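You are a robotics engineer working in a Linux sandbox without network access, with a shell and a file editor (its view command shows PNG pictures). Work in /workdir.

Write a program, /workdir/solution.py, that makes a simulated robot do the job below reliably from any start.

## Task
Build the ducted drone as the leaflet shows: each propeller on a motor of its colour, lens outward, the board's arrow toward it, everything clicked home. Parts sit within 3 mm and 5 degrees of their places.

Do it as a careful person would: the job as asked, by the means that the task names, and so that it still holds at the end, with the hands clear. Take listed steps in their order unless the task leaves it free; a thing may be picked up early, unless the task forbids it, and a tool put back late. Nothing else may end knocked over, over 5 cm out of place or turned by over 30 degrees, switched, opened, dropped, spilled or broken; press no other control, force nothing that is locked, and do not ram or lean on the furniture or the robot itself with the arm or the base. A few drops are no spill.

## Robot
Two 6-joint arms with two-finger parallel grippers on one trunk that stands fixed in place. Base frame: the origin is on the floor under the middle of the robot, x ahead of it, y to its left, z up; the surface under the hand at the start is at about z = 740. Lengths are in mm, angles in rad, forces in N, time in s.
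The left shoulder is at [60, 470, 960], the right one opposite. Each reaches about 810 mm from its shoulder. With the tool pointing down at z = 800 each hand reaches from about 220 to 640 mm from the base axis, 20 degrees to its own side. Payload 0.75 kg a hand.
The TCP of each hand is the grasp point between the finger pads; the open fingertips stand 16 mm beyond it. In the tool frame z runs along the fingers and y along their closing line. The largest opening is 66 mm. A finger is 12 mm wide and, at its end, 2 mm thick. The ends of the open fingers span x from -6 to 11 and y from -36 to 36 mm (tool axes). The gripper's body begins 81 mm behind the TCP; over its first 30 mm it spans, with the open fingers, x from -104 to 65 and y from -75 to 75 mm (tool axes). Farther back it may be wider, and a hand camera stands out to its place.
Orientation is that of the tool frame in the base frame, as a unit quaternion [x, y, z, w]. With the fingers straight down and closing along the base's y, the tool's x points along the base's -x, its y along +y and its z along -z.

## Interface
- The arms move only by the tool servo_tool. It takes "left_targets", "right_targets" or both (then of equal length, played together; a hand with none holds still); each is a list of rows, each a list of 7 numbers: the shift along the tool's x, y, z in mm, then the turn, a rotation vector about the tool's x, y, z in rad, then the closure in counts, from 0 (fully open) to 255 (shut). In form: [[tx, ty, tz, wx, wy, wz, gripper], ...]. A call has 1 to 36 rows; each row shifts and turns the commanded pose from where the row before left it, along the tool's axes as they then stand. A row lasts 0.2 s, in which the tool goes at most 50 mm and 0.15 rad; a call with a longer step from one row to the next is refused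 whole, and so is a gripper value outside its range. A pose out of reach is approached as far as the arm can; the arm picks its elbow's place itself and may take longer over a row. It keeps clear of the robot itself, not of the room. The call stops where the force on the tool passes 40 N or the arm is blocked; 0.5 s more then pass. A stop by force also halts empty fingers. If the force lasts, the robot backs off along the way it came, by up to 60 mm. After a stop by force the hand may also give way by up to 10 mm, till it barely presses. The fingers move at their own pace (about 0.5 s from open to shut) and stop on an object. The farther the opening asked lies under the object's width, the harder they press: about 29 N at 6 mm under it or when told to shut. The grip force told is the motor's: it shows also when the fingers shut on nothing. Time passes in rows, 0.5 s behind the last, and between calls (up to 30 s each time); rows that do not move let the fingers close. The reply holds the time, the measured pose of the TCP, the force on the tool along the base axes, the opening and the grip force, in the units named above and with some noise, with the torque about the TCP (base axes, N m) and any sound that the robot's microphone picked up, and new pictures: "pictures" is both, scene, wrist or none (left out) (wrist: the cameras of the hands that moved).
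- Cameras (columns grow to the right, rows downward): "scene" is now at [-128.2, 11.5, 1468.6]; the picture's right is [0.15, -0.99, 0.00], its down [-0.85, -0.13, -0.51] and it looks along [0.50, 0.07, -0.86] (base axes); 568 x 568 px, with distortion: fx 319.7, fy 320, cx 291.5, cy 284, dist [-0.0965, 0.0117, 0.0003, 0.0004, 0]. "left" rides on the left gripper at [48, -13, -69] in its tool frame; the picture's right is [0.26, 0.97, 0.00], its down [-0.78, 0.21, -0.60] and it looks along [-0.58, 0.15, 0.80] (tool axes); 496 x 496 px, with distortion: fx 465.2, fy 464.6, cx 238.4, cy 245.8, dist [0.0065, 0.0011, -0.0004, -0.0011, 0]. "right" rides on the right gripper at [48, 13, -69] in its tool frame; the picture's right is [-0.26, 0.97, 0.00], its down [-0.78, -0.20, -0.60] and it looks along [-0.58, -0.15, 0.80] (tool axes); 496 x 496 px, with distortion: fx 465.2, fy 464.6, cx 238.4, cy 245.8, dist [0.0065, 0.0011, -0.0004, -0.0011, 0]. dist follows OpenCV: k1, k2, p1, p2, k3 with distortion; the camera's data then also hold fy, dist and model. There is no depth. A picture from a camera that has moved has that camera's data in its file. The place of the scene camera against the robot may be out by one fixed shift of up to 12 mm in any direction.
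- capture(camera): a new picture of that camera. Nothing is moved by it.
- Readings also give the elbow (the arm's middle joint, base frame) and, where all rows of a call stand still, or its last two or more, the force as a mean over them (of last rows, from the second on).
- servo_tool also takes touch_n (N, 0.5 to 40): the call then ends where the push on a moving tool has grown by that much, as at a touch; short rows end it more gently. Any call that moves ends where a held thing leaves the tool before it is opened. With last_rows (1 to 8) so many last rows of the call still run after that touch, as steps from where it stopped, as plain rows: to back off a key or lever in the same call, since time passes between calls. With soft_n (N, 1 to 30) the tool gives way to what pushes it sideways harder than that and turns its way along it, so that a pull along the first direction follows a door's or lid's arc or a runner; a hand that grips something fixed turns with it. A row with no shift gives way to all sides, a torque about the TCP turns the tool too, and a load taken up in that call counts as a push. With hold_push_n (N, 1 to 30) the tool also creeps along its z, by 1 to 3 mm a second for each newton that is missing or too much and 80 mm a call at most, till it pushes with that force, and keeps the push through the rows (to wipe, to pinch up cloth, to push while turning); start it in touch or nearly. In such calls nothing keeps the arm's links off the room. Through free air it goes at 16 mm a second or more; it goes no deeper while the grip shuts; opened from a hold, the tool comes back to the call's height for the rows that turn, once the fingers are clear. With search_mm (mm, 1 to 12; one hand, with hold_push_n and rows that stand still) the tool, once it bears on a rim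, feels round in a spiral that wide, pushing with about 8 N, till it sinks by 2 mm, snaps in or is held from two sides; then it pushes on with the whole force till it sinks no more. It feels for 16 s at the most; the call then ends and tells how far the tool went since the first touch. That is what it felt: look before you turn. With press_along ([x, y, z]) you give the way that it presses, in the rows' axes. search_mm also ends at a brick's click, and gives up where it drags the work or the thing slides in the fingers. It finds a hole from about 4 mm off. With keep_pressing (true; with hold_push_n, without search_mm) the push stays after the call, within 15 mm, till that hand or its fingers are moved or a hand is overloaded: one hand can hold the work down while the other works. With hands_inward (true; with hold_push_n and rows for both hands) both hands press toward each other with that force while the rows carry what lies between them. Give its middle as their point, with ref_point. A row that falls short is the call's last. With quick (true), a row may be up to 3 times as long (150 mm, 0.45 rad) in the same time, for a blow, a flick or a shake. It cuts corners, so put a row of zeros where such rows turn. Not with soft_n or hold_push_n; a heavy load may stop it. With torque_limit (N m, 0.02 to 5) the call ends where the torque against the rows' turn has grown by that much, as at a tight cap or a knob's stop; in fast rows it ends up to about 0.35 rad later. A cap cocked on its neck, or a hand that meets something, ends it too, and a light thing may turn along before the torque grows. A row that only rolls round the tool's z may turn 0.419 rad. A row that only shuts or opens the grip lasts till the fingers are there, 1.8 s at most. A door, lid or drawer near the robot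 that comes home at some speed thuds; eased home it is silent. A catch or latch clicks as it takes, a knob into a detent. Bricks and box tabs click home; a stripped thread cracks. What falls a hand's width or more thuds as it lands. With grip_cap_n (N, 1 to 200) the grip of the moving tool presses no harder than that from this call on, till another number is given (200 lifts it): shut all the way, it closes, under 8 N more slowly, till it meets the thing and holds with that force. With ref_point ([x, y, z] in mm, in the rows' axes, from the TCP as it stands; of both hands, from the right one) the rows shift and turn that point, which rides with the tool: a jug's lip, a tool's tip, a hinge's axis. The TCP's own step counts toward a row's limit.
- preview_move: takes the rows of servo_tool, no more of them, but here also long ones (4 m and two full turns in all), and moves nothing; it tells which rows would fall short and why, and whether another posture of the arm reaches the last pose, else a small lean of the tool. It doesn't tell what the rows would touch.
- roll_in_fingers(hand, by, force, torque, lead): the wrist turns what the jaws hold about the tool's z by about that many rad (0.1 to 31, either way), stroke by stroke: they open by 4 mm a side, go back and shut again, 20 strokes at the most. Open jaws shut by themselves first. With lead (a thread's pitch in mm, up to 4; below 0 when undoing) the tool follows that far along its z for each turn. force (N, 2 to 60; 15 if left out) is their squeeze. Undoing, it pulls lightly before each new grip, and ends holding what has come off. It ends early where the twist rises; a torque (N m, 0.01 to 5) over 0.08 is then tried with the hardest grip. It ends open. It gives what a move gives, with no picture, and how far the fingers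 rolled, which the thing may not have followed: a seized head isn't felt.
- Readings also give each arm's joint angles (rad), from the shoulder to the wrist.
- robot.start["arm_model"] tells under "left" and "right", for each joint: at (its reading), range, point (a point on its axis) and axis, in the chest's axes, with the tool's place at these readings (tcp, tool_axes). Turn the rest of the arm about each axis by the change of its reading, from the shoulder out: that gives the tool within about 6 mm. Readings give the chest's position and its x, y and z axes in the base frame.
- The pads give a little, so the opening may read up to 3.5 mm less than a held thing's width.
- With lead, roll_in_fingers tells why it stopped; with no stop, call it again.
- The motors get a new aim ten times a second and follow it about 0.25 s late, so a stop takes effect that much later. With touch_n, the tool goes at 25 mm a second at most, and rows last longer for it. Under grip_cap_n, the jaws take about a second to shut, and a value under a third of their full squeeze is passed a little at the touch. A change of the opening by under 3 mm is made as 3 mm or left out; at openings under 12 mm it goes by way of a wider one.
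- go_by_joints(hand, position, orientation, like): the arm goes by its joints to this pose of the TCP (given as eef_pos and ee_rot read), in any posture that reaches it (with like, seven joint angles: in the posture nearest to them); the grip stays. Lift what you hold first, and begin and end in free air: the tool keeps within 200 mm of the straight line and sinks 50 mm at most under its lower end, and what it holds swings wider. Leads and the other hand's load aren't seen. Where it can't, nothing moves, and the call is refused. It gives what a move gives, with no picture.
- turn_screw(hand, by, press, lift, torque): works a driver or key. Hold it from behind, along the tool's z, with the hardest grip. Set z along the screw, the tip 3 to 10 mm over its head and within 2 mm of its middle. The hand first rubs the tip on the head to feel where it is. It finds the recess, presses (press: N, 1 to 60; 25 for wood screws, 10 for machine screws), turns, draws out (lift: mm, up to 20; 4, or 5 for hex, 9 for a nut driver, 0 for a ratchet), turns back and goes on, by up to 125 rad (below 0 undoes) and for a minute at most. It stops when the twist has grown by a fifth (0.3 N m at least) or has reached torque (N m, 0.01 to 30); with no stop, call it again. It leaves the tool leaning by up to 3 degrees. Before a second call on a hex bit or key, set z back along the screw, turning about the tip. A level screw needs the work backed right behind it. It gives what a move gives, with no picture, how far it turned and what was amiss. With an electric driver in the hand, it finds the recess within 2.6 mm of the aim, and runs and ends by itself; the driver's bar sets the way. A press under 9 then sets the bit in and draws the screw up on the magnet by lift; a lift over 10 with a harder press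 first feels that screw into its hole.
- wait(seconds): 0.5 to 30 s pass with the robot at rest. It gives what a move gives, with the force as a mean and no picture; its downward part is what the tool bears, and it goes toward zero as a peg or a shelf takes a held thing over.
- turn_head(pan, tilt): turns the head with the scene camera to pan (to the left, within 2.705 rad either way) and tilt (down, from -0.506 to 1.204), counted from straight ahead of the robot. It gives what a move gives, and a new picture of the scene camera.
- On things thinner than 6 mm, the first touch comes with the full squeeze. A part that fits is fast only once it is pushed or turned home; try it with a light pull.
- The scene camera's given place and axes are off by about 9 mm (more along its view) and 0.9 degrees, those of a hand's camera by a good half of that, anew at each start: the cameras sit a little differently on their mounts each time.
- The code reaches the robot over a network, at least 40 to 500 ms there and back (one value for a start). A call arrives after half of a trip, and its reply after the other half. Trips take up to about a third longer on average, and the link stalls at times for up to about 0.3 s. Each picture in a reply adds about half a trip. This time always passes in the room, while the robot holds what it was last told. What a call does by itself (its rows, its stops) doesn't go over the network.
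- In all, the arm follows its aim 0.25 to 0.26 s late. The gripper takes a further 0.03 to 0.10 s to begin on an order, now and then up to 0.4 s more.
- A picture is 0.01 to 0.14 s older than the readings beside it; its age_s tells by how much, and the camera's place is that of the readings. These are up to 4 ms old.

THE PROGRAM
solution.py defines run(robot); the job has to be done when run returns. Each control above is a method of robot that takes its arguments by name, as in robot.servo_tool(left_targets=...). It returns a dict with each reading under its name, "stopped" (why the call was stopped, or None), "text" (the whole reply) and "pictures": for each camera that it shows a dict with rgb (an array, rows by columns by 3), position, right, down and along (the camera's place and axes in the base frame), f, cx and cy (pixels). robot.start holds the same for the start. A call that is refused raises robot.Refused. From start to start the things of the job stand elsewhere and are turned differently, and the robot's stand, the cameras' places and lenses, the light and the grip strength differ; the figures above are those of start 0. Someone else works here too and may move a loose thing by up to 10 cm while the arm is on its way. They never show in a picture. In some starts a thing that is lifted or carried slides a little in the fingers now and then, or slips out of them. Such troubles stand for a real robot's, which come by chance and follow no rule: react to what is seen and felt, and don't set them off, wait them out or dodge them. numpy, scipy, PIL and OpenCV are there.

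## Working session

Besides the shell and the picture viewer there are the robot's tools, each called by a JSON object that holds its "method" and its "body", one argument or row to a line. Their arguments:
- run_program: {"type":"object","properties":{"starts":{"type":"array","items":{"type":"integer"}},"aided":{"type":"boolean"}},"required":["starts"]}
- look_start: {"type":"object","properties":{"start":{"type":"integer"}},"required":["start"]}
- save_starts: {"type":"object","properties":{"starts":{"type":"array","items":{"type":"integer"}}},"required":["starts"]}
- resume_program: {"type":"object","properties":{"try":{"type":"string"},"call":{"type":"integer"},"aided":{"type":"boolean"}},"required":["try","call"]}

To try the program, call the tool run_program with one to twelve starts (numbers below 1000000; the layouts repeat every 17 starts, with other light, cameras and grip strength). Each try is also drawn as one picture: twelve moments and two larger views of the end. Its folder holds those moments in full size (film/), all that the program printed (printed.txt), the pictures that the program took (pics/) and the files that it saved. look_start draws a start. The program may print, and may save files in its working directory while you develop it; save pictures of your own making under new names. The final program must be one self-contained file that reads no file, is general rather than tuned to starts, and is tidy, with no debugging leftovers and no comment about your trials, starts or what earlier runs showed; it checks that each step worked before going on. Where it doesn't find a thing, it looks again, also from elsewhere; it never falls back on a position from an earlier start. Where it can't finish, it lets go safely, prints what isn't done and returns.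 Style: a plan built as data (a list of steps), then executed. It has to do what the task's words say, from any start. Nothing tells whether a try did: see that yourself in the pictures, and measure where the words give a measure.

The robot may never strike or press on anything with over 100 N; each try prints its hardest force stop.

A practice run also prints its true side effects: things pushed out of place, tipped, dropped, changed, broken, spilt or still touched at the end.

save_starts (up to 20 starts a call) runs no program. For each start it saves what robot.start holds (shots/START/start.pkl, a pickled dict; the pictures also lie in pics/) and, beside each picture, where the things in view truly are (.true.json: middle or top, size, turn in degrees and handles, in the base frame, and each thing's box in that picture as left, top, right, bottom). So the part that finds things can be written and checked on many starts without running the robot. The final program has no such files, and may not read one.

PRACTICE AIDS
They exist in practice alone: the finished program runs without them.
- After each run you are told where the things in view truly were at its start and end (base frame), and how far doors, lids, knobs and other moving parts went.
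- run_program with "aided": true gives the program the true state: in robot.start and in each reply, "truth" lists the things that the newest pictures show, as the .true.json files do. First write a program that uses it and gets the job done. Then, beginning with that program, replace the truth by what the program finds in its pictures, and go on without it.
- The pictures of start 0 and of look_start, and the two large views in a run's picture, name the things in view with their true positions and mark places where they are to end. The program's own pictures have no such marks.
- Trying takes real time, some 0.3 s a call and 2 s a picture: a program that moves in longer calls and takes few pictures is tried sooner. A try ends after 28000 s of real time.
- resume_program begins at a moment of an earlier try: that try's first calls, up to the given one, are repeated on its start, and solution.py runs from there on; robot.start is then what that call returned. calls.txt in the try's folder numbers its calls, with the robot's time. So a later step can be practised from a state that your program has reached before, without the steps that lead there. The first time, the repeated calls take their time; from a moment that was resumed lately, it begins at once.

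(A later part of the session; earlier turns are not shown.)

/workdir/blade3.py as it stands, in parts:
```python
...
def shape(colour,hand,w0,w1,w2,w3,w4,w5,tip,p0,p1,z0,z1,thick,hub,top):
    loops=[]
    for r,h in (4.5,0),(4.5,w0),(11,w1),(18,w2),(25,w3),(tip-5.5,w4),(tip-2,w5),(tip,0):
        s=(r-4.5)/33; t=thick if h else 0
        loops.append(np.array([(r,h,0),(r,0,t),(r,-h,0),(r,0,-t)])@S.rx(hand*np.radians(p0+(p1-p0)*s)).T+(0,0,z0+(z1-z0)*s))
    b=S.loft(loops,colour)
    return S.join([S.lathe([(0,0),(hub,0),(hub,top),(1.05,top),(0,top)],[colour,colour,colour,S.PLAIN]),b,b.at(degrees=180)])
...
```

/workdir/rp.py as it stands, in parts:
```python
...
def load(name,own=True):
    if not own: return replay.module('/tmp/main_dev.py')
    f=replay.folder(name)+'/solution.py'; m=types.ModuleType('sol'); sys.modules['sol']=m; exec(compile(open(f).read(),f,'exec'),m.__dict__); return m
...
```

{"method": "run_program", "body": {
  "starts": [154,155,156,157,158,159,160,161,162,163,164,165]
}}

```text
start 154: the program ran to its end; ended at 811 s after 320 calls; force stops 0; side effects: none; picture: runs/034_start154/film.png
truly, at the start (base frame, mm): ducted drone chassis middle [432.0, 104.0, 753.0], turned -92.0 degrees; flight board middle [416.0, -102.0, 756.0], turned -98.0 degrees; duct middle [335.0, 424.0, 757.0], turned -92.0 degrees; small green propeller middle [300.0, -95.0, 758.0], turned -98.0 degrees; duct middle [446.0, 413.0, 757.0], turned 167.0 degrees; small pink propeller middle [347.0, -102.0, 758.0], turned -98.0 degrees; duct middle [335.0, 286.0, 757.0], turned 173.0 degrees; small pink propeller middle [285.0, -198.0, 758.0], turned -98.0 degrees; duct middle [448.0, 301.0, 757.0], turned -92.0 degrees; small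 green propeller middle [333.0, -205.0, 758.0], turned -98.0 degrees; nose camera middle [410.0, -188.0, 758.0], turned 128.0 degrees; tail antenna middle [388.0, -32.0, 748.0], turned 101.0 degrees; canopy middle [481.0, -162.0, 758.0], turned -6.0 degrees; clip-in battery middle [499.0, -244.0, 757.0], turned 88.0 degrees; duct tray middle [392.0, 363.0, 745.0], turned -92.0 degrees; small parts tray middle [403.0, -163.0, 749.0], turned -98.0 degrees
truly, at the end (base frame, mm): ducted drone chassis middle [330.0, 97.0, 753.0], turned -63.0 degrees; duct middle [401.0, 61.0, 759.0], turned -139.0 degrees; small green propeller middle [401.0, 61.0, 764.0], turned -47.0 degrees; duct middle [317.0, 18.0, 759.0], turned 105.0 degrees; small pink propeller middle [317.0, 18.0, 764.0], turned -124.0 degrees; duct middle [343.0, 175.0, 759.0], turned 121.0 degrees; small pink propeller middle [343.0, 175.0, 764.0], turned -153.0 degrees; duct middle [259.0, 132.0, 759.0], turned -65.0 degrees; small green propeller middle [259.0, 132.0, 764.0], turned -62.0 degrees; nose camera middle [276.0, 69.0, 760.0], turned -63.0 degrees; tail antenna middle [380.0, 122.0, 775.0], turned 0.0 degrees; canopy middle [330.0, 96.0, 760.0], turned -63.0 degrees; clip-in battery middle [330.0, 96.0, 779.0], turned 118.0 degrees; duct tray middle [391.0, 362.0, 745.0], turned -92.0 degrees; small parts tray middle [403.0, -162.0, 749.0], turned -98.0 degrees
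The drone is built.

start 155: the program ran to its end; ended at 887 s after 353 calls; force stops 0; side effects: none; picture: runs/034_start155/film.png
truly, at the start (base frame, mm): ducted drone chassis middle [426.0, 55.0, 753.0], turned -81.0 degrees; flight board middle [403.0, -160.0, 756.0], turned -93.0 degrees; duct middle [338.0, 419.0, 757.0], turned -95.0 degrees; small green propeller middle [287.0, -164.0, 758.0], turned -93.0 degrees; duct middle [455.0, 408.0, 757.0], turned -95.0 degrees; small pink propeller middle [335.0, -166.0, 758.0], turned -93.0 degrees; duct middle [311.0, 300.0, 757.0], turned -118.0 degrees; small pink propeller middle [282.0, -268.0, 758.0], turned -93.0 degrees; duct middle [445.0, 291.0, 757.0], turned -95.0 degrees; small green propeller middle [330.0, -270.0, 758.0], turned -93.0 degrees; nose camera middle [454.0, -275.0, 758.0], turned -175.0 degrees; tail antenna middle [348.0, -90.0, 748.0], turned -87.0 degrees; canopy middle [498.0, -164.0, 758.0], turned -135.0 degrees; clip-in battery middle [571.0, -285.0, 752.0], turned -55.0 degrees; small parts tray middle [396.0, -221.0, 749.0], turned -93.0 degrees; duct tray middle [392.0, 355.0, 745.0], turned -95.0 degrees
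truly, at the end (base frame, mm): ducted drone chassis middle [329.0, 31.0, 753.0], turned -80.0 degrees; duct middle [386.0, -24.0, 759.0], turned 155.0 degrees; small green propeller middle [386.0, -24.0, 764.0], turned -124.0 degrees; duct middle [294.0, -41.0, 759.0], turned -131.0 degrees; small pink propeller middle [364.0, 102.0, 764.0], turned -125.0 degrees; duct middle [364.0, 102.0, 759.0], turned 161.0 degrees; small pink propeller middle [294.0, -41.0, 764.0], turned -110.0 degrees; duct middle [271.0, 85.0, 759.0], turned 5.0 degrees; small green propeller middle [271.0, 85.0, 764.0], turned -109.0 degrees; nose camera middle [269.0, 20.0, 760.0], turned -80.0 degrees; tail antenna middle [384.0, 40.0, 775.0], turned 151.0 degrees; canopy middle [329.0, 30.0, 760.0], turned -80.0 degrees; clip-in battery middle [329.0, 30.0, 778.0], turned -80.0 degrees; duct tray middle [392.0, 355.0, 745.0], turned -95.0 degrees; small parts tray middle [395.0, -222.0, 749.0], turned -93.0 degrees
The drone is built.

start 156: the program ran to its end; ended at 954 s after 364 calls; force stops 0; side effects: none; picture: runs/034_start156/film.png
truly, at the start (base frame, mm): ducted drone chassis middle [553.0, 49.0, 753.0], turned 21.0 degrees; flight board middle [485.0, -157.0, 756.0], turned -79.0 degrees; duct middle [436.0, 411.0, 757.0], turned -95.0 degrees; small green propeller middle [373.0, -187.0, 758.0], turned -79.0 degrees; duct middle [553.0, 400.0, 757.0], turned -95.0 degrees; small pink propeller middle [420.0, -179.0, 758.0], turned -79.0 degrees; duct middle [438.0, 286.0, 757.0], turned -100.0 degrees; small pink propeller middle [392.0, -290.0, 758.0], turned -79.0 degrees; duct middle [542.0, 282.0, 757.0], turned -95.0 degrees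; small green propeller middle [439.0, -281.0, 758.0], turned -79.0 degrees; nose camera middle [527.0, -118.0, 758.0], turned 107.0 degrees; tail antenna middle [469.0, -111.0, 754.0], turned 51.0 degrees; canopy middle [566.0, -155.0, 758.0], turned -79.0 degrees; clip-in battery middle [612.0, -266.0, 757.0], turned -125.0 degrees; small parts tray middle [493.0, -218.0, 749.0], turned -79.0 degrees; duct tray middle [489.0, 347.0, 745.0], turned -95.0 degrees
truly, at the end (base frame, mm): ducted drone chassis middle [380.0, 7.0, 753.0], turned 3.0 degrees; duct middle [442.0, 57.0, 759.0], turned 150.0 degrees; small green propeller middle [442.0, 57.0, 764.0], turned -132.0 degrees; duct middle [446.0, -37.0, 759.0], turned 86.0 degrees; small pink propeller middle [446.0, -37.0, 764.0], turned -134.0 degrees; duct middle [314.0, 51.0, 759.0], turned -141.0 degrees; small pink propeller middle [314.0, 51.0, 764.0], turned -119.0 degrees; duct middle [318.0, -43.0, 759.0], turned -151.0 degrees; small green propeller middle [318.0, -43.0, 764.0], turned -131.0 degrees; nose camera middle [383.0, -53.0, 760.0], turned 3.0 degrees; tail antenna middle [377.0, 63.0, 775.0], turned -148.0 degrees; canopy middle [380.0, 7.0, 760.0], turned 3.0 degrees; clip-in battery middle [380.0, 7.0, 778.0], turned 3.0 degrees; duct tray middle [489.0, 347.0, 745.0], turned -95.0 degrees; small parts tray middle [492.0, -218.0, 749.0], turned -79.0 degrees
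The drone is built.

start 157: the program ran to its end; ended at 1208 s after 356 calls; force stops 0; side effects: none; picture: runs/034_start157/film.png
truly, at the start (base frame, mm): ducted drone chassis middle [519.0, -21.0, 753.0], turned 26.0 degrees; flight board middle [441.0, -230.0, 756.0], turned -91.0 degrees; duct middle [361.0, 316.0, 757.0], turned 38.0 degrees; small green propeller middle [325.0, -238.0, 758.0], turned -91.0 degrees; duct middle [495.0, 318.0, 757.0], turned -89.0 degrees; small pink propeller middle [373.0, -239.0, 758.0], turned -91.0 degrees; duct middle [380.0, 197.0, 757.0], turned -89.0 degrees; small pink propeller middle [324.0, -342.0, 758.0], turned -91.0 degrees; duct middle [498.0, 200.0, 757.0], turned -89.0 degrees; small green propeller middle [372.0, -343.0, 758.0], turned -91.0 degrees; nose camera middle [478.0, -295.0, 758.0], turned -31.0 degrees; tail antenna middle [382.0, -411.0, 752.0], turned -72.0 degrees; canopy middle [641.0, -245.0, 753.0], turned -173.0 degrees; clip-in battery middle [529.0, -276.0, 757.0], turned -1.0 degrees; small parts tray middle [436.0, -291.0, 749.0], turned -91.0 degrees; duct tray middle [437.0, 257.0, 745.0], turned -89.0 degrees
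truly, at the end (base frame, mm): ducted drone chassis middle [348.0, 5.0, 753.0], turned -4.0 degrees; duct middle [415.0, 47.0, 759.0], turned -70.0 degrees; small green propeller middle [415.0, 47.0, 764.0], turned -123.0 degrees; duct middle [409.0, -47.0, 759.0], turned 100.0 degrees; small pink propeller middle [409.0, -47.0, 764.0], turned -125.0 degrees; duct middle [288.0, 56.0, 759.0], turned -79.0 degrees; small pink propeller middle [288.0, 56.0, 764.0], turned -155.0 degrees; duct middle [281.0, -37.0, 759.0], turned 149.0 degrees; small green propeller middle [281.0, -37.0, 764.0], turned -123.0 degrees; nose camera middle [344.0, -56.0, 760.0], turned -4.0 degrees; tail antenna middle [352.0, 61.0, 775.0], turned 115.0 degrees; canopy middle [348.0, 5.0, 760.0], turned 176.0 degrees; clip-in battery middle [348.0, 5.0, 778.0], turned -4.0 degrees; small parts tray middle [436.0, -292.0, 749.0], turned -91.0 degrees; duct tray middle [437.0, 257.0, 745.0], turned -89.0 degrees
The drone is built.

start 158: the program ran to its end; ended at 946 s after 365 calls; force stops 0; side effects: none; picture: runs/034_start158/film.png
truly, at the start (base frame, mm): ducted drone chassis middle [510.0, -33.0, 753.0], turned -153.0 degrees; flight board middle [458.0, -287.0, 756.0], turned -91.0 degrees; duct middle [394.0, 311.0, 757.0], turned -95.0 degrees; small green propeller middle [342.0, -295.0, 758.0], turned -91.0 degrees; duct middle [512.0, 301.0, 757.0], turned -95.0 degrees; small pink propeller middle [390.0, -296.0, 758.0], turned -91.0 degrees; duct middle [385.0, 193.0, 757.0], turned -95.0 degrees; small pink propeller middle [341.0, -399.0, 758.0], turned -91.0 degrees; duct middle [503.0, 184.0, 757.0], turned -95.0 degrees; small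 green propeller middle [389.0, -400.0, 758.0], turned -91.0 degrees; nose camera middle [476.0, -346.0, 758.0], turned -79.0 degrees; tail antenna middle [278.0, -259.0, 748.0], turned -174.0 degrees; canopy middle [538.0, -303.0, 758.0], turned -91.0 degrees; clip-in battery middle [562.0, -366.0, 757.0], turned 139.0 degrees; small parts tray middle [453.0, -349.0, 749.0], turned -91.0 degrees; duct tray middle [449.0, 247.0, 745.0], turned -95.0 degrees
truly, at the end (base frame, mm): ducted drone chassis middle [365.0, 5.0, 753.0], turned 175.0 degrees; duct middle [297.0, -37.0, 759.0], turned 143.0 degrees; small green propeller middle [297.0, -37.0, 764.0], turned -124.0 degrees; duct middle [305.0, 57.0, 759.0], turned -110.0 degrees; small pink propeller middle [425.0, -47.0, 764.0], turned -141.0 degrees; duct middle [425.0, -47.0, 759.0], turned 157.0 degrees; small pink propeller middle [305.0, 57.0, 764.0], turned 69.0 degrees; duct middle [432.0, 46.0, 759.0], turned 171.0 degrees; small green propeller middle [432.0, 46.0, 764.0], turned -124.0 degrees; nose camera middle [370.0, 65.0, 760.0], turned 175.0 degrees; tail antenna middle [360.0, -51.0, 775.0], turned -91.0 degrees; canopy middle [365.0, 5.0, 760.0], turned -5.0 degrees; clip-in battery middle [364.0, 5.0, 779.0], turned 175.0 degrees; small parts tray middle [453.0, -349.0, 749.0], turned -91.0 degrees; duct tray middle [449.0, 247.0, 745.0], turned -95.0 degrees
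Setback on the way to fit duct 1: the duct 1 did not click
The drone is built.

start 159: the program ran to its end; ended at 985 s after 323 calls; force stops 0; side effects: none; picture: runs/034_start159/film.png
truly, at the start (base frame, mm): ducted drone chassis middle [479.0, 36.0, 753.0], turned 2.0 degrees; flight board middle [437.0, -189.0, 756.0], turned -88.0 degrees; duct middle [383.0, 373.0, 757.0], turned -86.0 degrees; small green propeller middle [322.0, -202.0, 758.0], turned -88.0 degrees; duct middle [501.0, 381.0, 757.0], turned -86.0 degrees; small pink propeller middle [370.0, -201.0, 758.0], turned -88.0 degrees; duct middle [391.0, 256.0, 757.0], turned -86.0 degrees; small pink propeller middle [325.0, -306.0, 758.0], turned -88.0 degrees; duct middle [509.0, 263.0, 757.0], turned -86.0 degrees; small green propeller middle [373.0, -305.0, 758.0], turned -88.0 degrees; nose camera middle [457.0, -274.0, 758.0], turned 180.0 degrees; tail antenna middle [289.0, -329.0, 753.0], turned -179.0 degrees; canopy middle [518.0, -201.0, 758.0], turned -88.0 degrees; clip-in battery middle [548.0, -273.0, 757.0], turned 35.0 degrees; small parts tray middle [435.0, -251.0, 749.0], turned -88.0 degrees; duct tray middle [446.0, 318.0, 745.0], turned -86.0 degrees
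truly, at the end (base frame, mm): ducted drone chassis middle [348.0, 0.0, 753.0], turned 2.0 degrees; duct middle [411.0, 49.0, 759.0], turned 171.0 degrees; small green propeller middle [411.0, 49.0, 764.0], turned -133.0 degrees; duct middle [414.0, -45.0, 759.0], turned 105.0 degrees; small pink propeller middle [414.0, -45.0, 764.0], turned -135.0 degrees; duct middle [283.0, 45.0, 759.0], turned -69.0 degrees; small pink propeller middle [283.0, 45.0, 764.0], turned -150.0 degrees; duct middle [286.0, -49.0, 759.0], turned 156.0 degrees; small green propeller middle [286.0, -49.0, 764.0], turned -118.0 degrees; nose camera middle [350.0, -61.0, 760.0], turned 2.0 degrees; tail antenna middle [347.0, 56.0, 775.0], turned 147.0 degrees; canopy middle [348.0, 0.0, 760.0], turned 2.0 degrees; clip-in battery middle [348.0, 0.0, 779.0], turned -178.0 degrees; duct tray middle [446.0, 318.0, 745.0], turned -86.0 degrees; small parts tray middle [435.0, -251.0, 749.0], turned -88.0 degrees
The drone is built.

start 160: the program ran to its end; ended at 1014 s after 364 calls; force stops 0; side effects: none; picture: runs/034_start160/film.png
truly, at the start (base frame, mm): ducted drone chassis middle [537.0, 36.0, 753.0], turned 180.0 degrees; flight board middle [496.0, -164.0, 756.0], turned -95.0 degrees; duct middle [428.0, 390.0, 757.0], turned 172.0 degrees; small green propeller middle [380.0, -164.0, 758.0], turned -95.0 degrees; duct middle [548.0, 373.0, 757.0], turned -100.0 degrees; small pink propeller middle [427.0, -168.0, 758.0], turned -95.0 degrees; duct middle [445.0, 255.0, 757.0], turned -92.0 degrees; small pink propeller middle [370.0, -268.0, 758.0], turned -95.0 degrees; duct middle [563.0, 251.0, 757.0], turned -92.0 degrees; small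 green propeller middle [418.0, -272.0, 758.0], turned -95.0 degrees; nose camera middle [486.0, -230.0, 758.0], turned -95.0 degrees; tail antenna middle [482.0, -92.0, 748.0], turned -81.0 degrees; canopy middle [574.0, -150.0, 758.0], turned 90.0 degrees; clip-in battery middle [671.0, -134.0, 752.0], turned -15.0 degrees; small parts tray middle [487.0, -226.0, 749.0], turned -95.0 degrees; duct tray middle [505.0, 312.0, 745.0], turned -92.0 degrees
truly, at the end (base frame, mm): ducted drone chassis middle [405.0, 15.0, 753.0], turned 178.0 degrees; duct middle [339.0, -29.0, 759.0], turned 103.0 degrees; small green propeller middle [339.0, -29.0, 764.0], turned -122.0 degrees; duct middle [342.0, 64.0, 759.0], turned -143.0 degrees; small pink propeller middle [342.0, 64.0, 764.0], turned -122.0 degrees; duct middle [467.0, -34.0, 759.0], turned -135.0 degrees; small pink propeller middle [467.0, -34.0, 764.0], turned -154.0 degrees; duct middle [470.0, 60.0, 759.0], turned 161.0 degrees; small green propeller middle [470.0, 60.0, 764.0], turned -134.0 degrees; nose camera middle [407.0, 76.0, 760.0], turned 178.0 degrees; tail antenna middle [402.0, -41.0, 775.0], turned -83.0 degrees; canopy middle [404.0, 15.0, 760.0], turned 178.0 degrees; clip-in battery middle [404.0, 15.0, 778.0], turned -2.0 degrees; duct tray middle [505.0, 312.0, 745.0], turned -91.0 degrees; small parts tray middle [484.0, -226.0, 749.0], turned -95.0 degrees
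The drone is built.

start 161: the program ran to its end; ended at 928 s after 385 calls; force stops 0; side effects: none; picture: runs/034_start161/film.png
truly, at the start (base frame, mm): ducted drone chassis middle [516.0, 8.0, 753.0], turned -17.0 degrees; flight board middle [454.0, -200.0, 756.0], turned -90.0 degrees; duct middle [361.0, 354.0, 757.0], turned 97.0 degrees; small green propeller middle [338.0, -210.0, 758.0], turned -90.0 degrees; duct middle [497.0, 366.0, 757.0], turned -86.0 degrees; small pink propeller middle [386.0, -210.0, 758.0], turned -90.0 degrees; duct middle [388.0, 240.0, 757.0], turned -86.0 degrees; small pink propeller middle [338.0, -314.0, 758.0], turned -90.0 degrees; duct middle [506.0, 249.0, 757.0], turned -86.0 degrees; small green propeller middle [386.0, -314.0, 758.0], turned -90.0 degrees; nose camera middle [295.0, -353.0, 754.0], turned 99.0 degrees; tail antenna middle [363.0, -388.0, 748.0], turned -94.0 degrees; canopy middle [666.0, -198.0, 753.0], turned 151.0 degrees; clip-in battery middle [522.0, -317.0, 757.0], turned -68.0 degrees; small parts tray middle [450.0, -262.0, 749.0], turned -90.0 degrees; duct tray middle [443.0, 303.0, 745.0], turned -86.0 degrees
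truly, at the end (base frame, mm): ducted drone chassis middle [360.0, -5.0, 753.0], turned -18.0 degrees; duct middle [436.0, 20.0, 759.0], turned -27.0 degrees; small green propeller middle [436.0, 20.0, 764.0], turned -137.0 degrees; duct middle [406.0, -70.0, 759.0], turned 88.0 degrees; small pink propeller middle [406.0, -70.0, 764.0], turned -140.0 degrees; duct middle [314.0, 60.0, 759.0], turned -113.0 degrees; small pink propeller middle [314.0, 60.0, 764.0], turned -124.0 degrees; duct middle [285.0, -30.0, 759.0], turned 166.0 degrees; small green propeller middle [285.0, -30.0, 764.0], turned -120.0 degrees; nose camera middle [341.0, -63.0, 760.0], turned -18.0 degrees; tail antenna middle [378.0, 48.0, 775.0], turned -41.0 degrees; canopy middle [360.0, -5.0, 760.0], turned 162.0 degrees; clip-in battery middle [360.0, -5.0, 778.0], turned -18.0 degrees; duct tray middle [443.0, 303.0, 745.0], turned -86.0 degrees; small parts tray middle [450.0, -262.0, 749.0], turned -90.0 degrees
Setback on the way to fit duct 3: the duct 3 did not click
The drone is built.

start 162: the program ran to its end; ended at 1021 s after 384 calls; force stops 0; side effects: none; picture: runs/034_start162/film.png
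truly, at the start (base frame, mm): ducted drone chassis middle [502.0, 79.0, 753.0], turned -88.0 degrees; flight board middle [441.0, -151.0, 756.0], turned -78.0 degrees; duct middle [394.0, 421.0, 757.0], turned -101.0 degrees; small green propeller middle [330.0, -184.0, 758.0], turned -78.0 degrees; duct middle [509.0, 398.0, 757.0], turned -101.0 degrees; small pink propeller middle [377.0, -174.0, 758.0], turned -78.0 degrees; duct middle [371.0, 305.0, 757.0], turned -101.0 degrees; small pink propeller middle [351.0, -286.0, 758.0], turned -78.0 degrees; duct middle [487.0, 282.0, 757.0], turned -101.0 degrees; small green propeller middle [398.0, -276.0, 758.0], turned -78.0 degrees; nose camera middle [501.0, -230.0, 758.0], turned 27.0 degrees; tail antenna middle [523.0, -281.0, 753.0], turned 1.0 degrees; canopy middle [500.0, -132.0, 758.0], turned 12.0 degrees; clip-in battery middle [612.0, -80.0, 752.0], turned -17.0 degrees; small parts tray middle [450.0, -212.0, 749.0], turned -78.0 degrees; duct tray middle [440.0, 351.0, 745.0], turned -101.0 degrees
truly, at the end (base frame, mm): ducted drone chassis middle [333.0, 25.0, 753.0], turned -89.0 degrees; duct middle [288.0, -41.0, 759.0], turned -24.0 degrees; small green propeller middle [381.0, -38.0, 764.0], turned -133.0 degrees; duct middle [378.0, 90.0, 759.0], turned 140.0 degrees; small pink propeller middle [288.0, -41.0, 764.0], turned -120.0 degrees; duct middle [381.0, -38.0, 759.0], turned 159.0 degrees; small pink propeller middle [378.0, 90.0, 764.0], turned -133.0 degrees; duct middle [284.0, 87.0, 759.0], turned -12.0 degrees; small green propeller middle [284.0, 87.0, 764.0], turned -71.0 degrees; nose camera middle [272.0, 23.0, 760.0], turned -89.0 degrees; tail antenna middle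 [389.0, 26.0, 775.0], turned -61.0 degrees; canopy middle [333.0, 25.0, 760.0], turned -88.0 degrees; clip-in battery middle [333.0, 24.0, 778.0], turned -89.0 degrees; duct tray middle [440.0, 351.0, 745.0], turned -101.0 degrees; small parts tray middle [451.0, -212.0, 749.0], turned -78.0 degrees
The drone is built.

start 163: the program ran to its end; ended at 979 s after 340 calls; force stops 0; side effects: none; picture: runs/034_start163/film.png
truly, at the start (base frame, mm): ducted drone chassis middle [467.0, 12.0, 753.0], turned -94.0 degrees; flight board middle [404.0, -200.0, 756.0], turned -90.0 degrees; duct middle [338.0, 374.0, 757.0], turned 6.0 degrees; small green propeller middle [288.0, -210.0, 758.0], turned -90.0 degrees; duct middle [460.0, 361.0, 757.0], turned -90.0 degrees; small pink propeller middle [336.0, -210.0, 758.0], turned -90.0 degrees; duct middle [342.0, 264.0, 757.0], turned 176.0 degrees; small pink propeller middle [288.0, -314.0, 758.0], turned -90.0 degrees; duct middle [461.0, 243.0, 757.0], turned -90.0 degrees; small green propeller middle [336.0, -314.0, 758.0], turned -90.0 degrees; nose camera middle [431.0, -345.0, 758.0], turned -105.0 degrees; tail antenna middle [309.0, -148.0, 752.0], turned -4.0 degrees; canopy middle [484.0, -214.0, 758.0], turned -90.0 degrees; clip-in battery middle [590.0, -172.0, 752.0], turned 32.0 degrees; small parts tray middle [400.0, -262.0, 749.0], turned -90.0 degrees; duct tray middle [401.0, 302.0, 745.0], turned -90.0 degrees
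truly, at the end (base frame, mm): ducted drone chassis middle [310.0, 9.0, 753.0], turned -94.0 degrees; duct middle [353.0, -58.0, 759.0], turned -135.0 degrees; small green propeller middle [353.0, -58.0, 764.0], turned -123.0 degrees; duct middle [259.0, -52.0, 759.0], turned -4.0 degrees; small pink propeller middle [259.0, -52.0, 764.0], turned -126.0 degrees; duct middle [362.0, 70.0, 759.0], turned 154.0 degrees; small pink propeller middle [362.0, 70.0, 764.0], turned 55.0 degrees; duct middle [268.0, 76.0, 759.0], turned -2.0 degrees; small green propeller middle [268.0, 76.0, 764.0], turned -108.0 degrees; nose camera middle [250.0, 13.0, 760.0], turned -94.0 degrees; tail antenna middle [366.0, 5.0, 775.0], turned 108.0 degrees; canopy middle [310.0, 9.0, 760.0], turned -94.0 degrees; clip-in battery middle [310.0, 9.0, 778.0], turned 86.0 degrees; duct tray middle [401.0, 302.0, 745.0], turned -90.0 degrees; small parts tray middle [402.0, -262.0, 749.0], turned -90.0 degrees
The drone is built.

start 164: the program ran to its end; ended at 1011 s after 358 calls; force stops 0; side effects: none; picture: runs/034_start164/film.png
truly, at the start (base frame, mm): ducted drone chassis middle [568.0, 27.0, 753.0], turned -82.0 degrees; flight board middle [500.0, -213.0, 756.0], turned -92.0 degrees; duct middle [435.0, 375.0, 757.0], turned -96.0 degrees; small green propeller middle [384.0, -219.0, 758.0], turned -92.0 degrees; duct middle [548.0, 382.0, 757.0], turned 7.0 degrees; small pink propeller middle [432.0, -220.0, 758.0], turned -92.0 degrees; duct middle [424.0, 257.0, 757.0], turned -96.0 degrees; small pink propeller middle [381.0, -323.0, 758.0], turned -92.0 degrees; duct middle [541.0, 246.0, 757.0], turned -96.0 degrees; small green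 propeller middle [429.0, -324.0, 758.0], turned -92.0 degrees; nose camera middle [495.0, -300.0, 758.0], turned 125.0 degrees; tail antenna middle [429.0, -139.0, 748.0], turned -83.0 degrees; canopy middle [599.0, -211.0, 758.0], turned 91.0 degrees; clip-in battery middle [588.0, -303.0, 757.0], turned -19.0 degrees; small parts tray middle [494.0, -274.0, 749.0], turned -92.0 degrees; duct tray middle [488.0, 310.0, 745.0], turned -96.0 degrees
truly, at the end (base frame, mm): ducted drone chassis middle [370.0, -3.0, 753.0], turned -80.0 degrees; duct middle [334.0, -74.0, 759.0], turned 172.0 degrees; small green propeller middle [427.0, -58.0, 764.0], turned -124.0 degrees; duct middle [313.0, 52.0, 759.0], turned -46.0 degrees; small pink propeller middle [334.0, -74.0, 764.0], turned -126.0 degrees; duct middle [405.0, 68.0, 759.0], turned -175.0 degrees; small pink propeller middle [405.0, 68.0, 764.0], turned -127.0 degrees; duct middle [427.0, -58.0, 759.0], turned -176.0 degrees; small green propeller middle [313.0, 52.0, 764.0], turned -109.0 degrees; nose camera middle [310.0, -14.0, 760.0], turned -80.0 degrees; tail antenna middle [425.0, 6.0, 775.0], turned -51.0 degrees; canopy middle [370.0, -3.0, 760.0], turned 100.0 degrees; clip-in battery middle [370.0, -3.0, 778.0], turned -80.0 degrees; duct tray middle [488.0, 310.0, 745.0], turned -96.0 degrees; small parts tray middle [494.0, -274.0, 749.0], turned -92.0 degrees
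The drone is built.

start 165: the program ran to its end; ended at 1079 s after 363 calls; force stops 0; side effects: none; picture: runs/034_start165/film.png
truly, at the start (base frame, mm): ducted drone chassis middle [499.0, -38.0, 753.0], turned 180.0 degrees; flight board middle [454.0, -250.0, 756.0], turned -90.0 degrees; duct middle [367.0, 283.0, 757.0], turned -75.0 degrees; small green propeller middle [338.0, -260.0, 758.0], turned -90.0 degrees; duct middle [482.0, 313.0, 757.0], turned -75.0 degrees; small pink propeller middle [386.0, -260.0, 758.0], turned -90.0 degrees; duct middle [398.0, 169.0, 757.0], turned -75.0 degrees; small pink propeller middle [338.0, -364.0, 758.0], turned -90.0 degrees; duct middle [512.0, 199.0, 757.0], turned -75.0 degrees; small green propeller middle [386.0, -364.0, 758.0], turned -90.0 degrees; nose camera middle [502.0, -310.0, 758.0], turned -69.0 degrees; tail antenna middle [512.0, -437.0, 748.0], turned -97.0 degrees; canopy middle [537.0, -245.0, 758.0], turned 77.0 degrees; clip-in battery middle [660.0, -268.0, 752.0], turned -15.0 degrees; duct tray middle [440.0, 241.0, 745.0], turned -75.0 degrees; small parts tray middle [450.0, -312.0, 749.0], turned -90.0 degrees
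truly, at the end (base frame, mm): ducted drone chassis middle [352.0, -19.0, 753.0], turned -179.0 degrees; duct middle [288.0, -66.0, 759.0], turned 177.0 degrees; small green propeller middle [288.0, -66.0, 764.0], turned -119.0 degrees; duct middle [287.0, 28.0, 759.0], turned -21.0 degrees; small pink propeller middle [287.0, 28.0, 764.0], turned -106.0 degrees; duct middle [416.0, -65.0, 759.0], turned 68.0 degrees; small pink propeller middle [416.0, -65.0, 764.0], turned -121.0 degrees; duct middle [415.0, 29.0, 759.0], turned -172.0 degrees; small green propeller middle [415.0, 29.0, 764.0], turned -119.0 degrees; nose camera middle [351.0, 42.0, 760.0], turned -180.0 degrees; tail antenna middle [352.0, -75.0, 775.0], turned -117.0 degrees; canopy middle [351.0, -19.0, 760.0], turned -180.0 degrees; clip-in battery middle [351.0, -19.0, 778.0], turned 0.0 degrees; small parts tray middle [449.0, -312.0, 749.0], turned -90.0 degrees; duct tray middle [440.0, 241.0, 745.0], turned -75.0 degrees
The drone is built.
```

View /workdir/runs/034_start158/film.png

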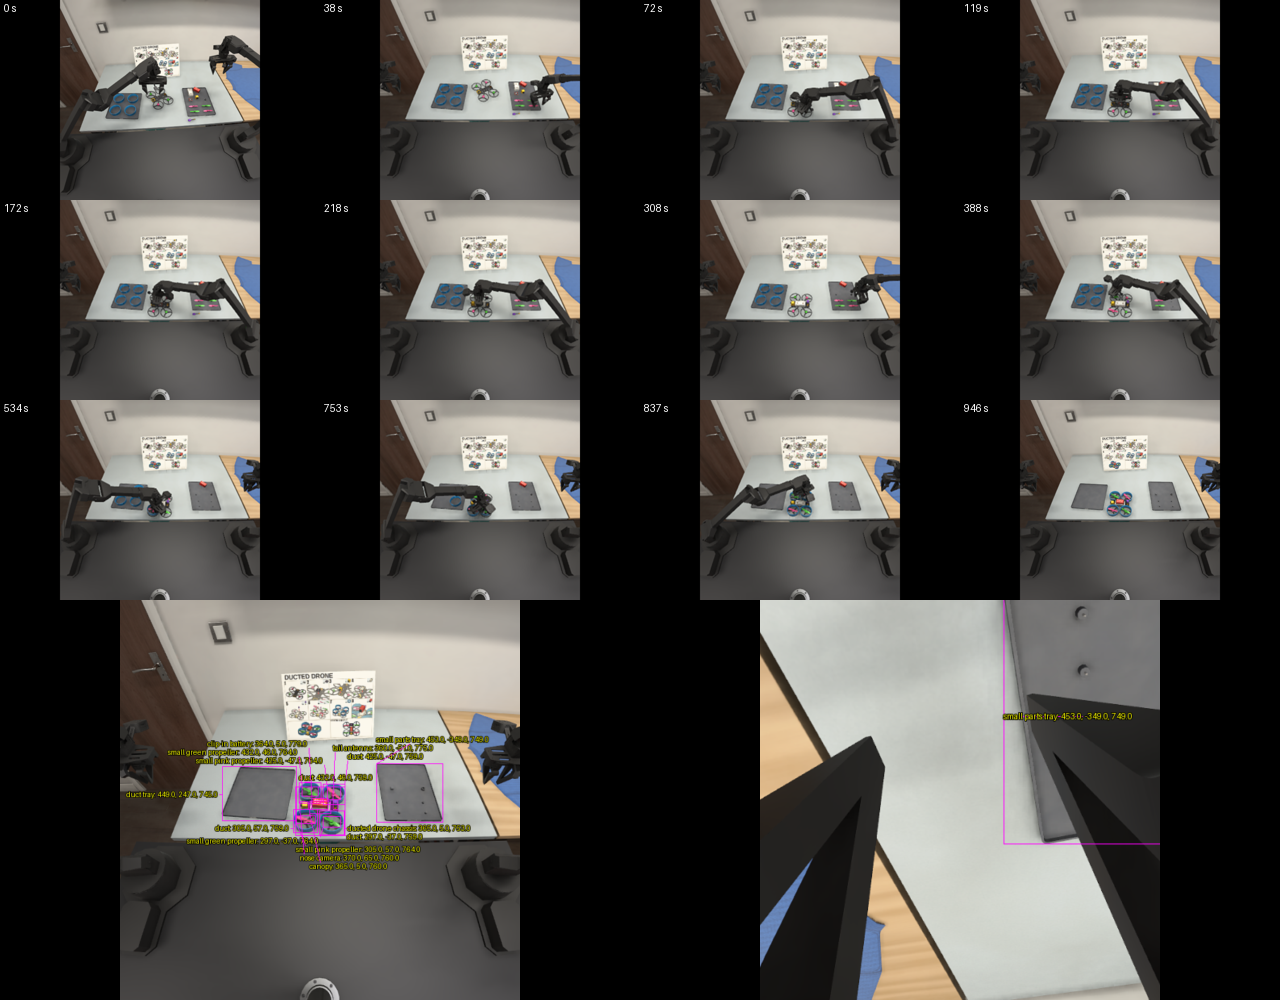

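```bash
cd /workdir && cp solution.py old/final_034.py && ls runs/034_start158 runs/034_start158/film && head -c 1500 runs/034_start158/calls.txt && grep -c "" runs/034_start158/calls.txt; for d in runs/034_start*; do echo $d snaps $(grep -o "snap" $d/calls.txt | wc -l) pops $(grep -o "pop" $d/calls.txt | wc -l) thuds $(grep -o "thud" $d/calls.txt | wc -l); done
```

```text
runs/034_start158:
calls.txt
film
film.png
pics
printed.txt
solution.py

runs/034_start158/film:
00_0s.png
01_38s.png
02_72s.png
03_119s.png
04_172s.png
05_218s.png
06_308s.png
07_388s.png
08_534s.png
09_753s.png
10_837s.png
11_946s.png
1 2.2 s go_by_joints
2 5.6 s go_by_joints
3 6.9 s turn_head
4 14.3 s servo_tool
5 20.2 s servo_tool
6 24.2 s servo_tool
7 32.2 s servo_tool
8 37.9 s servo_tool
9 42.0 s servo_tool
10 46.3 s servo_tool
11 50.6 s servo_tool
12 57.6 s servo_tool
13 62.2 s servo_tool
14 65.0 s servo_tool
15 67.1 s servo_tool
16 72.2 s servo_tool
17 73.1 s servo_tool
18 74.6 s servo_tool
19 76.8 s servo_tool
20 87.1 s servo_tool
21 89.3 s servo_tool
22 91.7 s servo_tool
23 93.2 s servo_tool
24 94.1 s servo_tool
25 96.3 s servo_tool
26 98.3 s servo_tool
27 100.2 s servo_tool
28 106.8 s servo_tool
29 109.4 s servo_tool
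30 111.2 s servo_tool
31 112.5 s servo_tool
32 113.9 s servo_tool
33 114.8 s servo_tool
34 117.0 s servo_tool
35 119.3 s servo_tool
36 121.7 s servo_tool
37 124.1 s servo_tool
38 125.0 s servo_tool
39 126.5 s servo_tool
40 128.7 s servo_tool
41 134.3 s servo_tool
42 136.4 s servo_tool
43 139.0 s servo_tool
44 140.5 s servo_tool
45 141.4 s servo_tool
46 143.1 s servo_tool
47 145.0 s servo_tool
48 146.9 s servo_tool
49 154.6 s servo_tool
50 157.5 s servo_tool
51 159.4 s servo_tool
52 160.3 s servo_tool
53 162.2 s servo_tool
54 163.1 s servo_tool
55 165.4 s servo_tool
56 167.5 s servo_tool
57 169.8 s servo_tool
58 170.7 s servo_tool
59 172.2 s servo_tool
60 174.4 s servo_tool
61 182.5 s servo_tool
62 184.6 s servo_tool
63 187.1 s servo_tool
64 188.6 s servo_tool
65 189.6 s servo_tool
66 191.3 s servo_tool
67 193.2 s servo_tool
68 195.2 s servo_tool
69 200.3 s servo_tool
70 203.2 s servo_365
runs/034_start154 snaps 0 pops 0 thuds 0
runs/034_start155 snaps 0 pops 0 thuds 0
runs/034_start156 snaps 0 pops 0 thuds 0
runs/034_start157 snaps 0 pops 0 thuds 0
runs/034_start158 snaps 0 pops 0 thuds 0
runs/034_start159 snaps 0 pops 0 thuds 0
runs/034_start160 snaps 0 pops 0 thuds 0
runs/034_start161 snaps 0 pops 0 thuds 0
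runs/034_start162 snaps 0 pops 0 thuds 0
runs/034_start163 snaps 0 pops 0 thuds 0
runs/034_start164 snaps 0 pops 0 thuds 0
runs/034_start165 snaps 0 pops 0 thuds 0
```

```bash
cd /workdir && ls runs/034_start158/pics | head -12 && ls runs/034_start158/pics | wc -l && cat runs/034_start158/pics/$(ls runs/034_start158/pics | grep json | sed -n 20p) && cat runs/034_start158/printed.txt | head -20 | cut -c1-300; ls *.py | tr '\n' ' '
```

```text
000_left.json
000_left.png
000_right.json
000_right.png
000_scene.json
000_scene.png
004_scene.json
004_scene.png
005_right.json
005_right.png
007_right.json
007_right.png
392
{"position": [444.0, -335.5, 837.8], "right": [-0.9465, 0.322, 0.0201], "down": [0.2621, 0.7311, 0.6299], "along": [0.1881, 0.6015, -0.7764], "f": 465.2, "cx": 238.4, "cy": 245.8, "fy": 464.6, "dist": [0.0065, 0.0011, -0.0004, -0.0011, 0], "model": "radial", "age_s": 0.049}Setback on the way to fit duct 1: the duct 1 did not click
The drone is built.
an2.py bench.py blade.py blade2.py blade3.py body.py body2.py body3.py build.py calls.py cam.py dev.py devtail.py e1.py ed.py heard.py idlib.py kin.py lay.py m_drop.py m_flip.py m_full.py m_graft.py m_pop.py m_probe.py m_steps.py m_survey.py models.py mont.py obs.py off.py pfit.py plan_test.py pv.py replay.py rp.py s2.py shares.py snap.py solution.py st1.py t1.py t10.py t11.py t12.py t13.py t14.py t15.py t16.py t17.py t18.py t19.py t2.py t20.py t21.py t22.py t23.py t24.py t25.py t26.py t27.py t28.py t29.py t3.py t30.py t31.py t32.py t33.py t34.py t35.py t36.py t37.py t38.py t39.py t4.py t5.py t6.py t7.py t8.py t9.py vis.py 
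```

```bash
cd /workdir && cat > t40.py <<'EOF'
import numpy as np, glob, json, cv2, sys
# chassis x,y,turn ; ducts ; greens ; pinks ; camera x,y,turn ; antenna ; canopy ; battery  (truth at the end)
E={
154:((330,97,-63),[(401,61),(317,18),(343,175),(259,132)],[(401,61),(259,132)],[(317,18),(343,175)],(276,69,-63),(380,122),(330,96,-63),(330,96,118)),
155:((329,31,-80),[(386,-24),(294,-41),(364,102),(271,85)],[(386,-24),(271,85)],[(364,102),(294,-41)],(269,20,-80),(384,40),(329,30,-80),(329,30,-80)),
156:((380,7,3),[(442,57),(446,-37),(314,51),(318,-43)],[(442,57),(318,-43)],[(446,-37),(314,51)],(383,-53,3),(377,63),(380,7,3),(380,7,3)),
157:((348,5,-4),[(415,47),(409,-47),(288,56),(281,-37)],[(415,47),(281,-37)],[(409,-47),(288,56)],(344,-56,-4),(352,61),(348,5,176),(348,5,-4)),
158:((365,5,175),[(297,-37),(305,57),(425,-47),(432,46)],[(297,-37),(432,46)],[(425,-47),(305,57)],(370,65,175),(360,-51),(365,5,-5),(364,5,175)),
159:((348,0,2),[(411,49),(414,-45),(283,45),(286,-49)],[(411,49),(286,-49)],[(414,-45),(283,45)],(350,-61,2),(347,56),(348,0,2),(348,0,-178)),
160:((405,15,178),[(339,-29),(342,64),(467,-34),(470,60)],[(339,-29),(470,60)],[(342,64),(467,-34)],(407,76,178),(402,-41),(404,15,178),(404,15,-2)),
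161:((360,-5,-18),[(436,20),(406,-70),(314,60),(285,-30)],[(436,20),(285,-30)],[(406,-70),(314,60)],(341,-63,-18),(378,48),(360,-5,162),(360,-5,-18)),
162:((333,25,-89),[(288,-41),(378,90),(381,-38),(284,87)],[(381,-38),(284,87)],[(288,-41),(378,90)],(272,23,-89),(389,26),(333,25,-88),(333,24,-89)),
163:((310,9,-94),[(353,-58),(259,-52),(362,70),(268,76)],[(353,-58),(268,76)],[(259,-52),(362,70)],(250,13,-94),(366,5),(310,9,-94),(310,9,86)),
164:((370,-3,-80),[(334,-74),(313,52),(405,68),(427,-58)],[(427,-58),(313,52)],[(334,-74),(405,68)],(310,-14,-80),(425,6),(370,-3,100),(370,-3,-80)),
165:((352,-19,-179),[(288,-66),(287,28),(416,-65),(415,29)],[(288,-66),(415,29)],[(287,28),(416,-65)],(351,42,-180),(352,-75),(351,-19,-180),(351,-19,0)),
}
tiles=[]
for s,(ch,du,gr,pk,cam,ant,can,bat) in E.items():
    a=np.radians(ch[2]-90); R=np.array([[np.cos(a),-np.sin(a)],[np.sin(a),np.cos(a)]])
    loc=lambda p:(np.array(p[:2])-ch[:2])@R
    near=lambda p,qs:min(np.hypot(*(loc(p)-q)) for q in qs)
    P,G=[(47,64),(-47,-64)],[(47,-64),(-47,64)]
    offs=[near(p,P+G) for p in du]+[near(p,G) for p in gr]+[near(p,P) for p in pk]+[near(cam,[(61,0)]),near(ant,[(-56,0)]),near(can,[(0,0)]),near(bat,[(0,0)])]
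    turns=[abs((cam[2]-ch[2]+180)%360-180)]+[abs((t[2]-ch[2]+90)%180-90) for t in (can,bat)]
    print(s,'largest offset %.1f mm, largest turn %d deg'%(max(offs),max(turns)))
    best=None
    g=np.stack(np.meshgrid(np.arange(-45,85,.4),np.arange(48,-48,-.4)),-1); W=np.dstack([g@R.T+ch[:2],np.full(g.shape[:2],752.)])
    for f in sorted(glob.glob(f'runs/034_start{s}/pics/*.json')):
        n=int(f.split('/')[-1][:3])
        if 'scene' in f or n<20 or n>130: continue
        d=json.load(open(f)); C=(W-d['position'])@np.array([d['right'],d['down'],d['along']]).T
        if C[...,2].min()<10: continue
        px=(C[...,:2]/C[...,2:]*d['f']+(d['cx'],d['cy'])).astype(np.float32)
        im=cv2.remap(cv2.imread(f[:-4]+'png'),px[...,0],px[...,1],cv2.INTER_LINEAR)
        h=cv2.cvtColor(im,cv2.COLOR_BGR2HSV)
        red=(((h[...,0]<7)|(h[...,0]>176))&(h[...,1]>130)&(h[...,2]>70)&(np.abs(g).max(-1)<26)).sum()
        dark=(im.max(2)<25).mean()
        score=min(red,900)*(1-dark)**2
        if best is None or score>=best[0]*0.9 and red>500 or score>best[0]: best=(max(score,best[0] if best else 0),n,im)
    im=best[2].copy(); cv2.putText(im,f'{s} #{best[1]}',(3,16),0,.55,(0,255,255),1); tiles.append(im)
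cv2.imwrite('v/boards.png',np.vstack([np.hstack(tiles[i:i+4]) for i in (0,4,8)]))
EOF
python t40.py
```

```text
154 largest offset 1.0 mm, largest turn 1 deg
155 largest offset 1.1 mm, largest turn 0 deg
156 largest offset 0.9 mm, largest turn 0 deg
157 largest offset 0.8 mm, largest turn 0 deg
158 largest offset 1.0 mm, largest turn 0 deg
159 largest offset 1.0 mm, largest turn 0 deg
160 largest offset 1.0 mm, largest turn 0 deg
161 largest offset 0.7 mm, largest turn 0 deg
162 largest offset 1.5 mm, largest turn 1 deg
163 largest offset 0.9 mm, largest turn 0 deg
164 largest offset 0.8 mm, largest turn 0 deg
165 largest offset 1.4 mm, largest turn 1 deg
```

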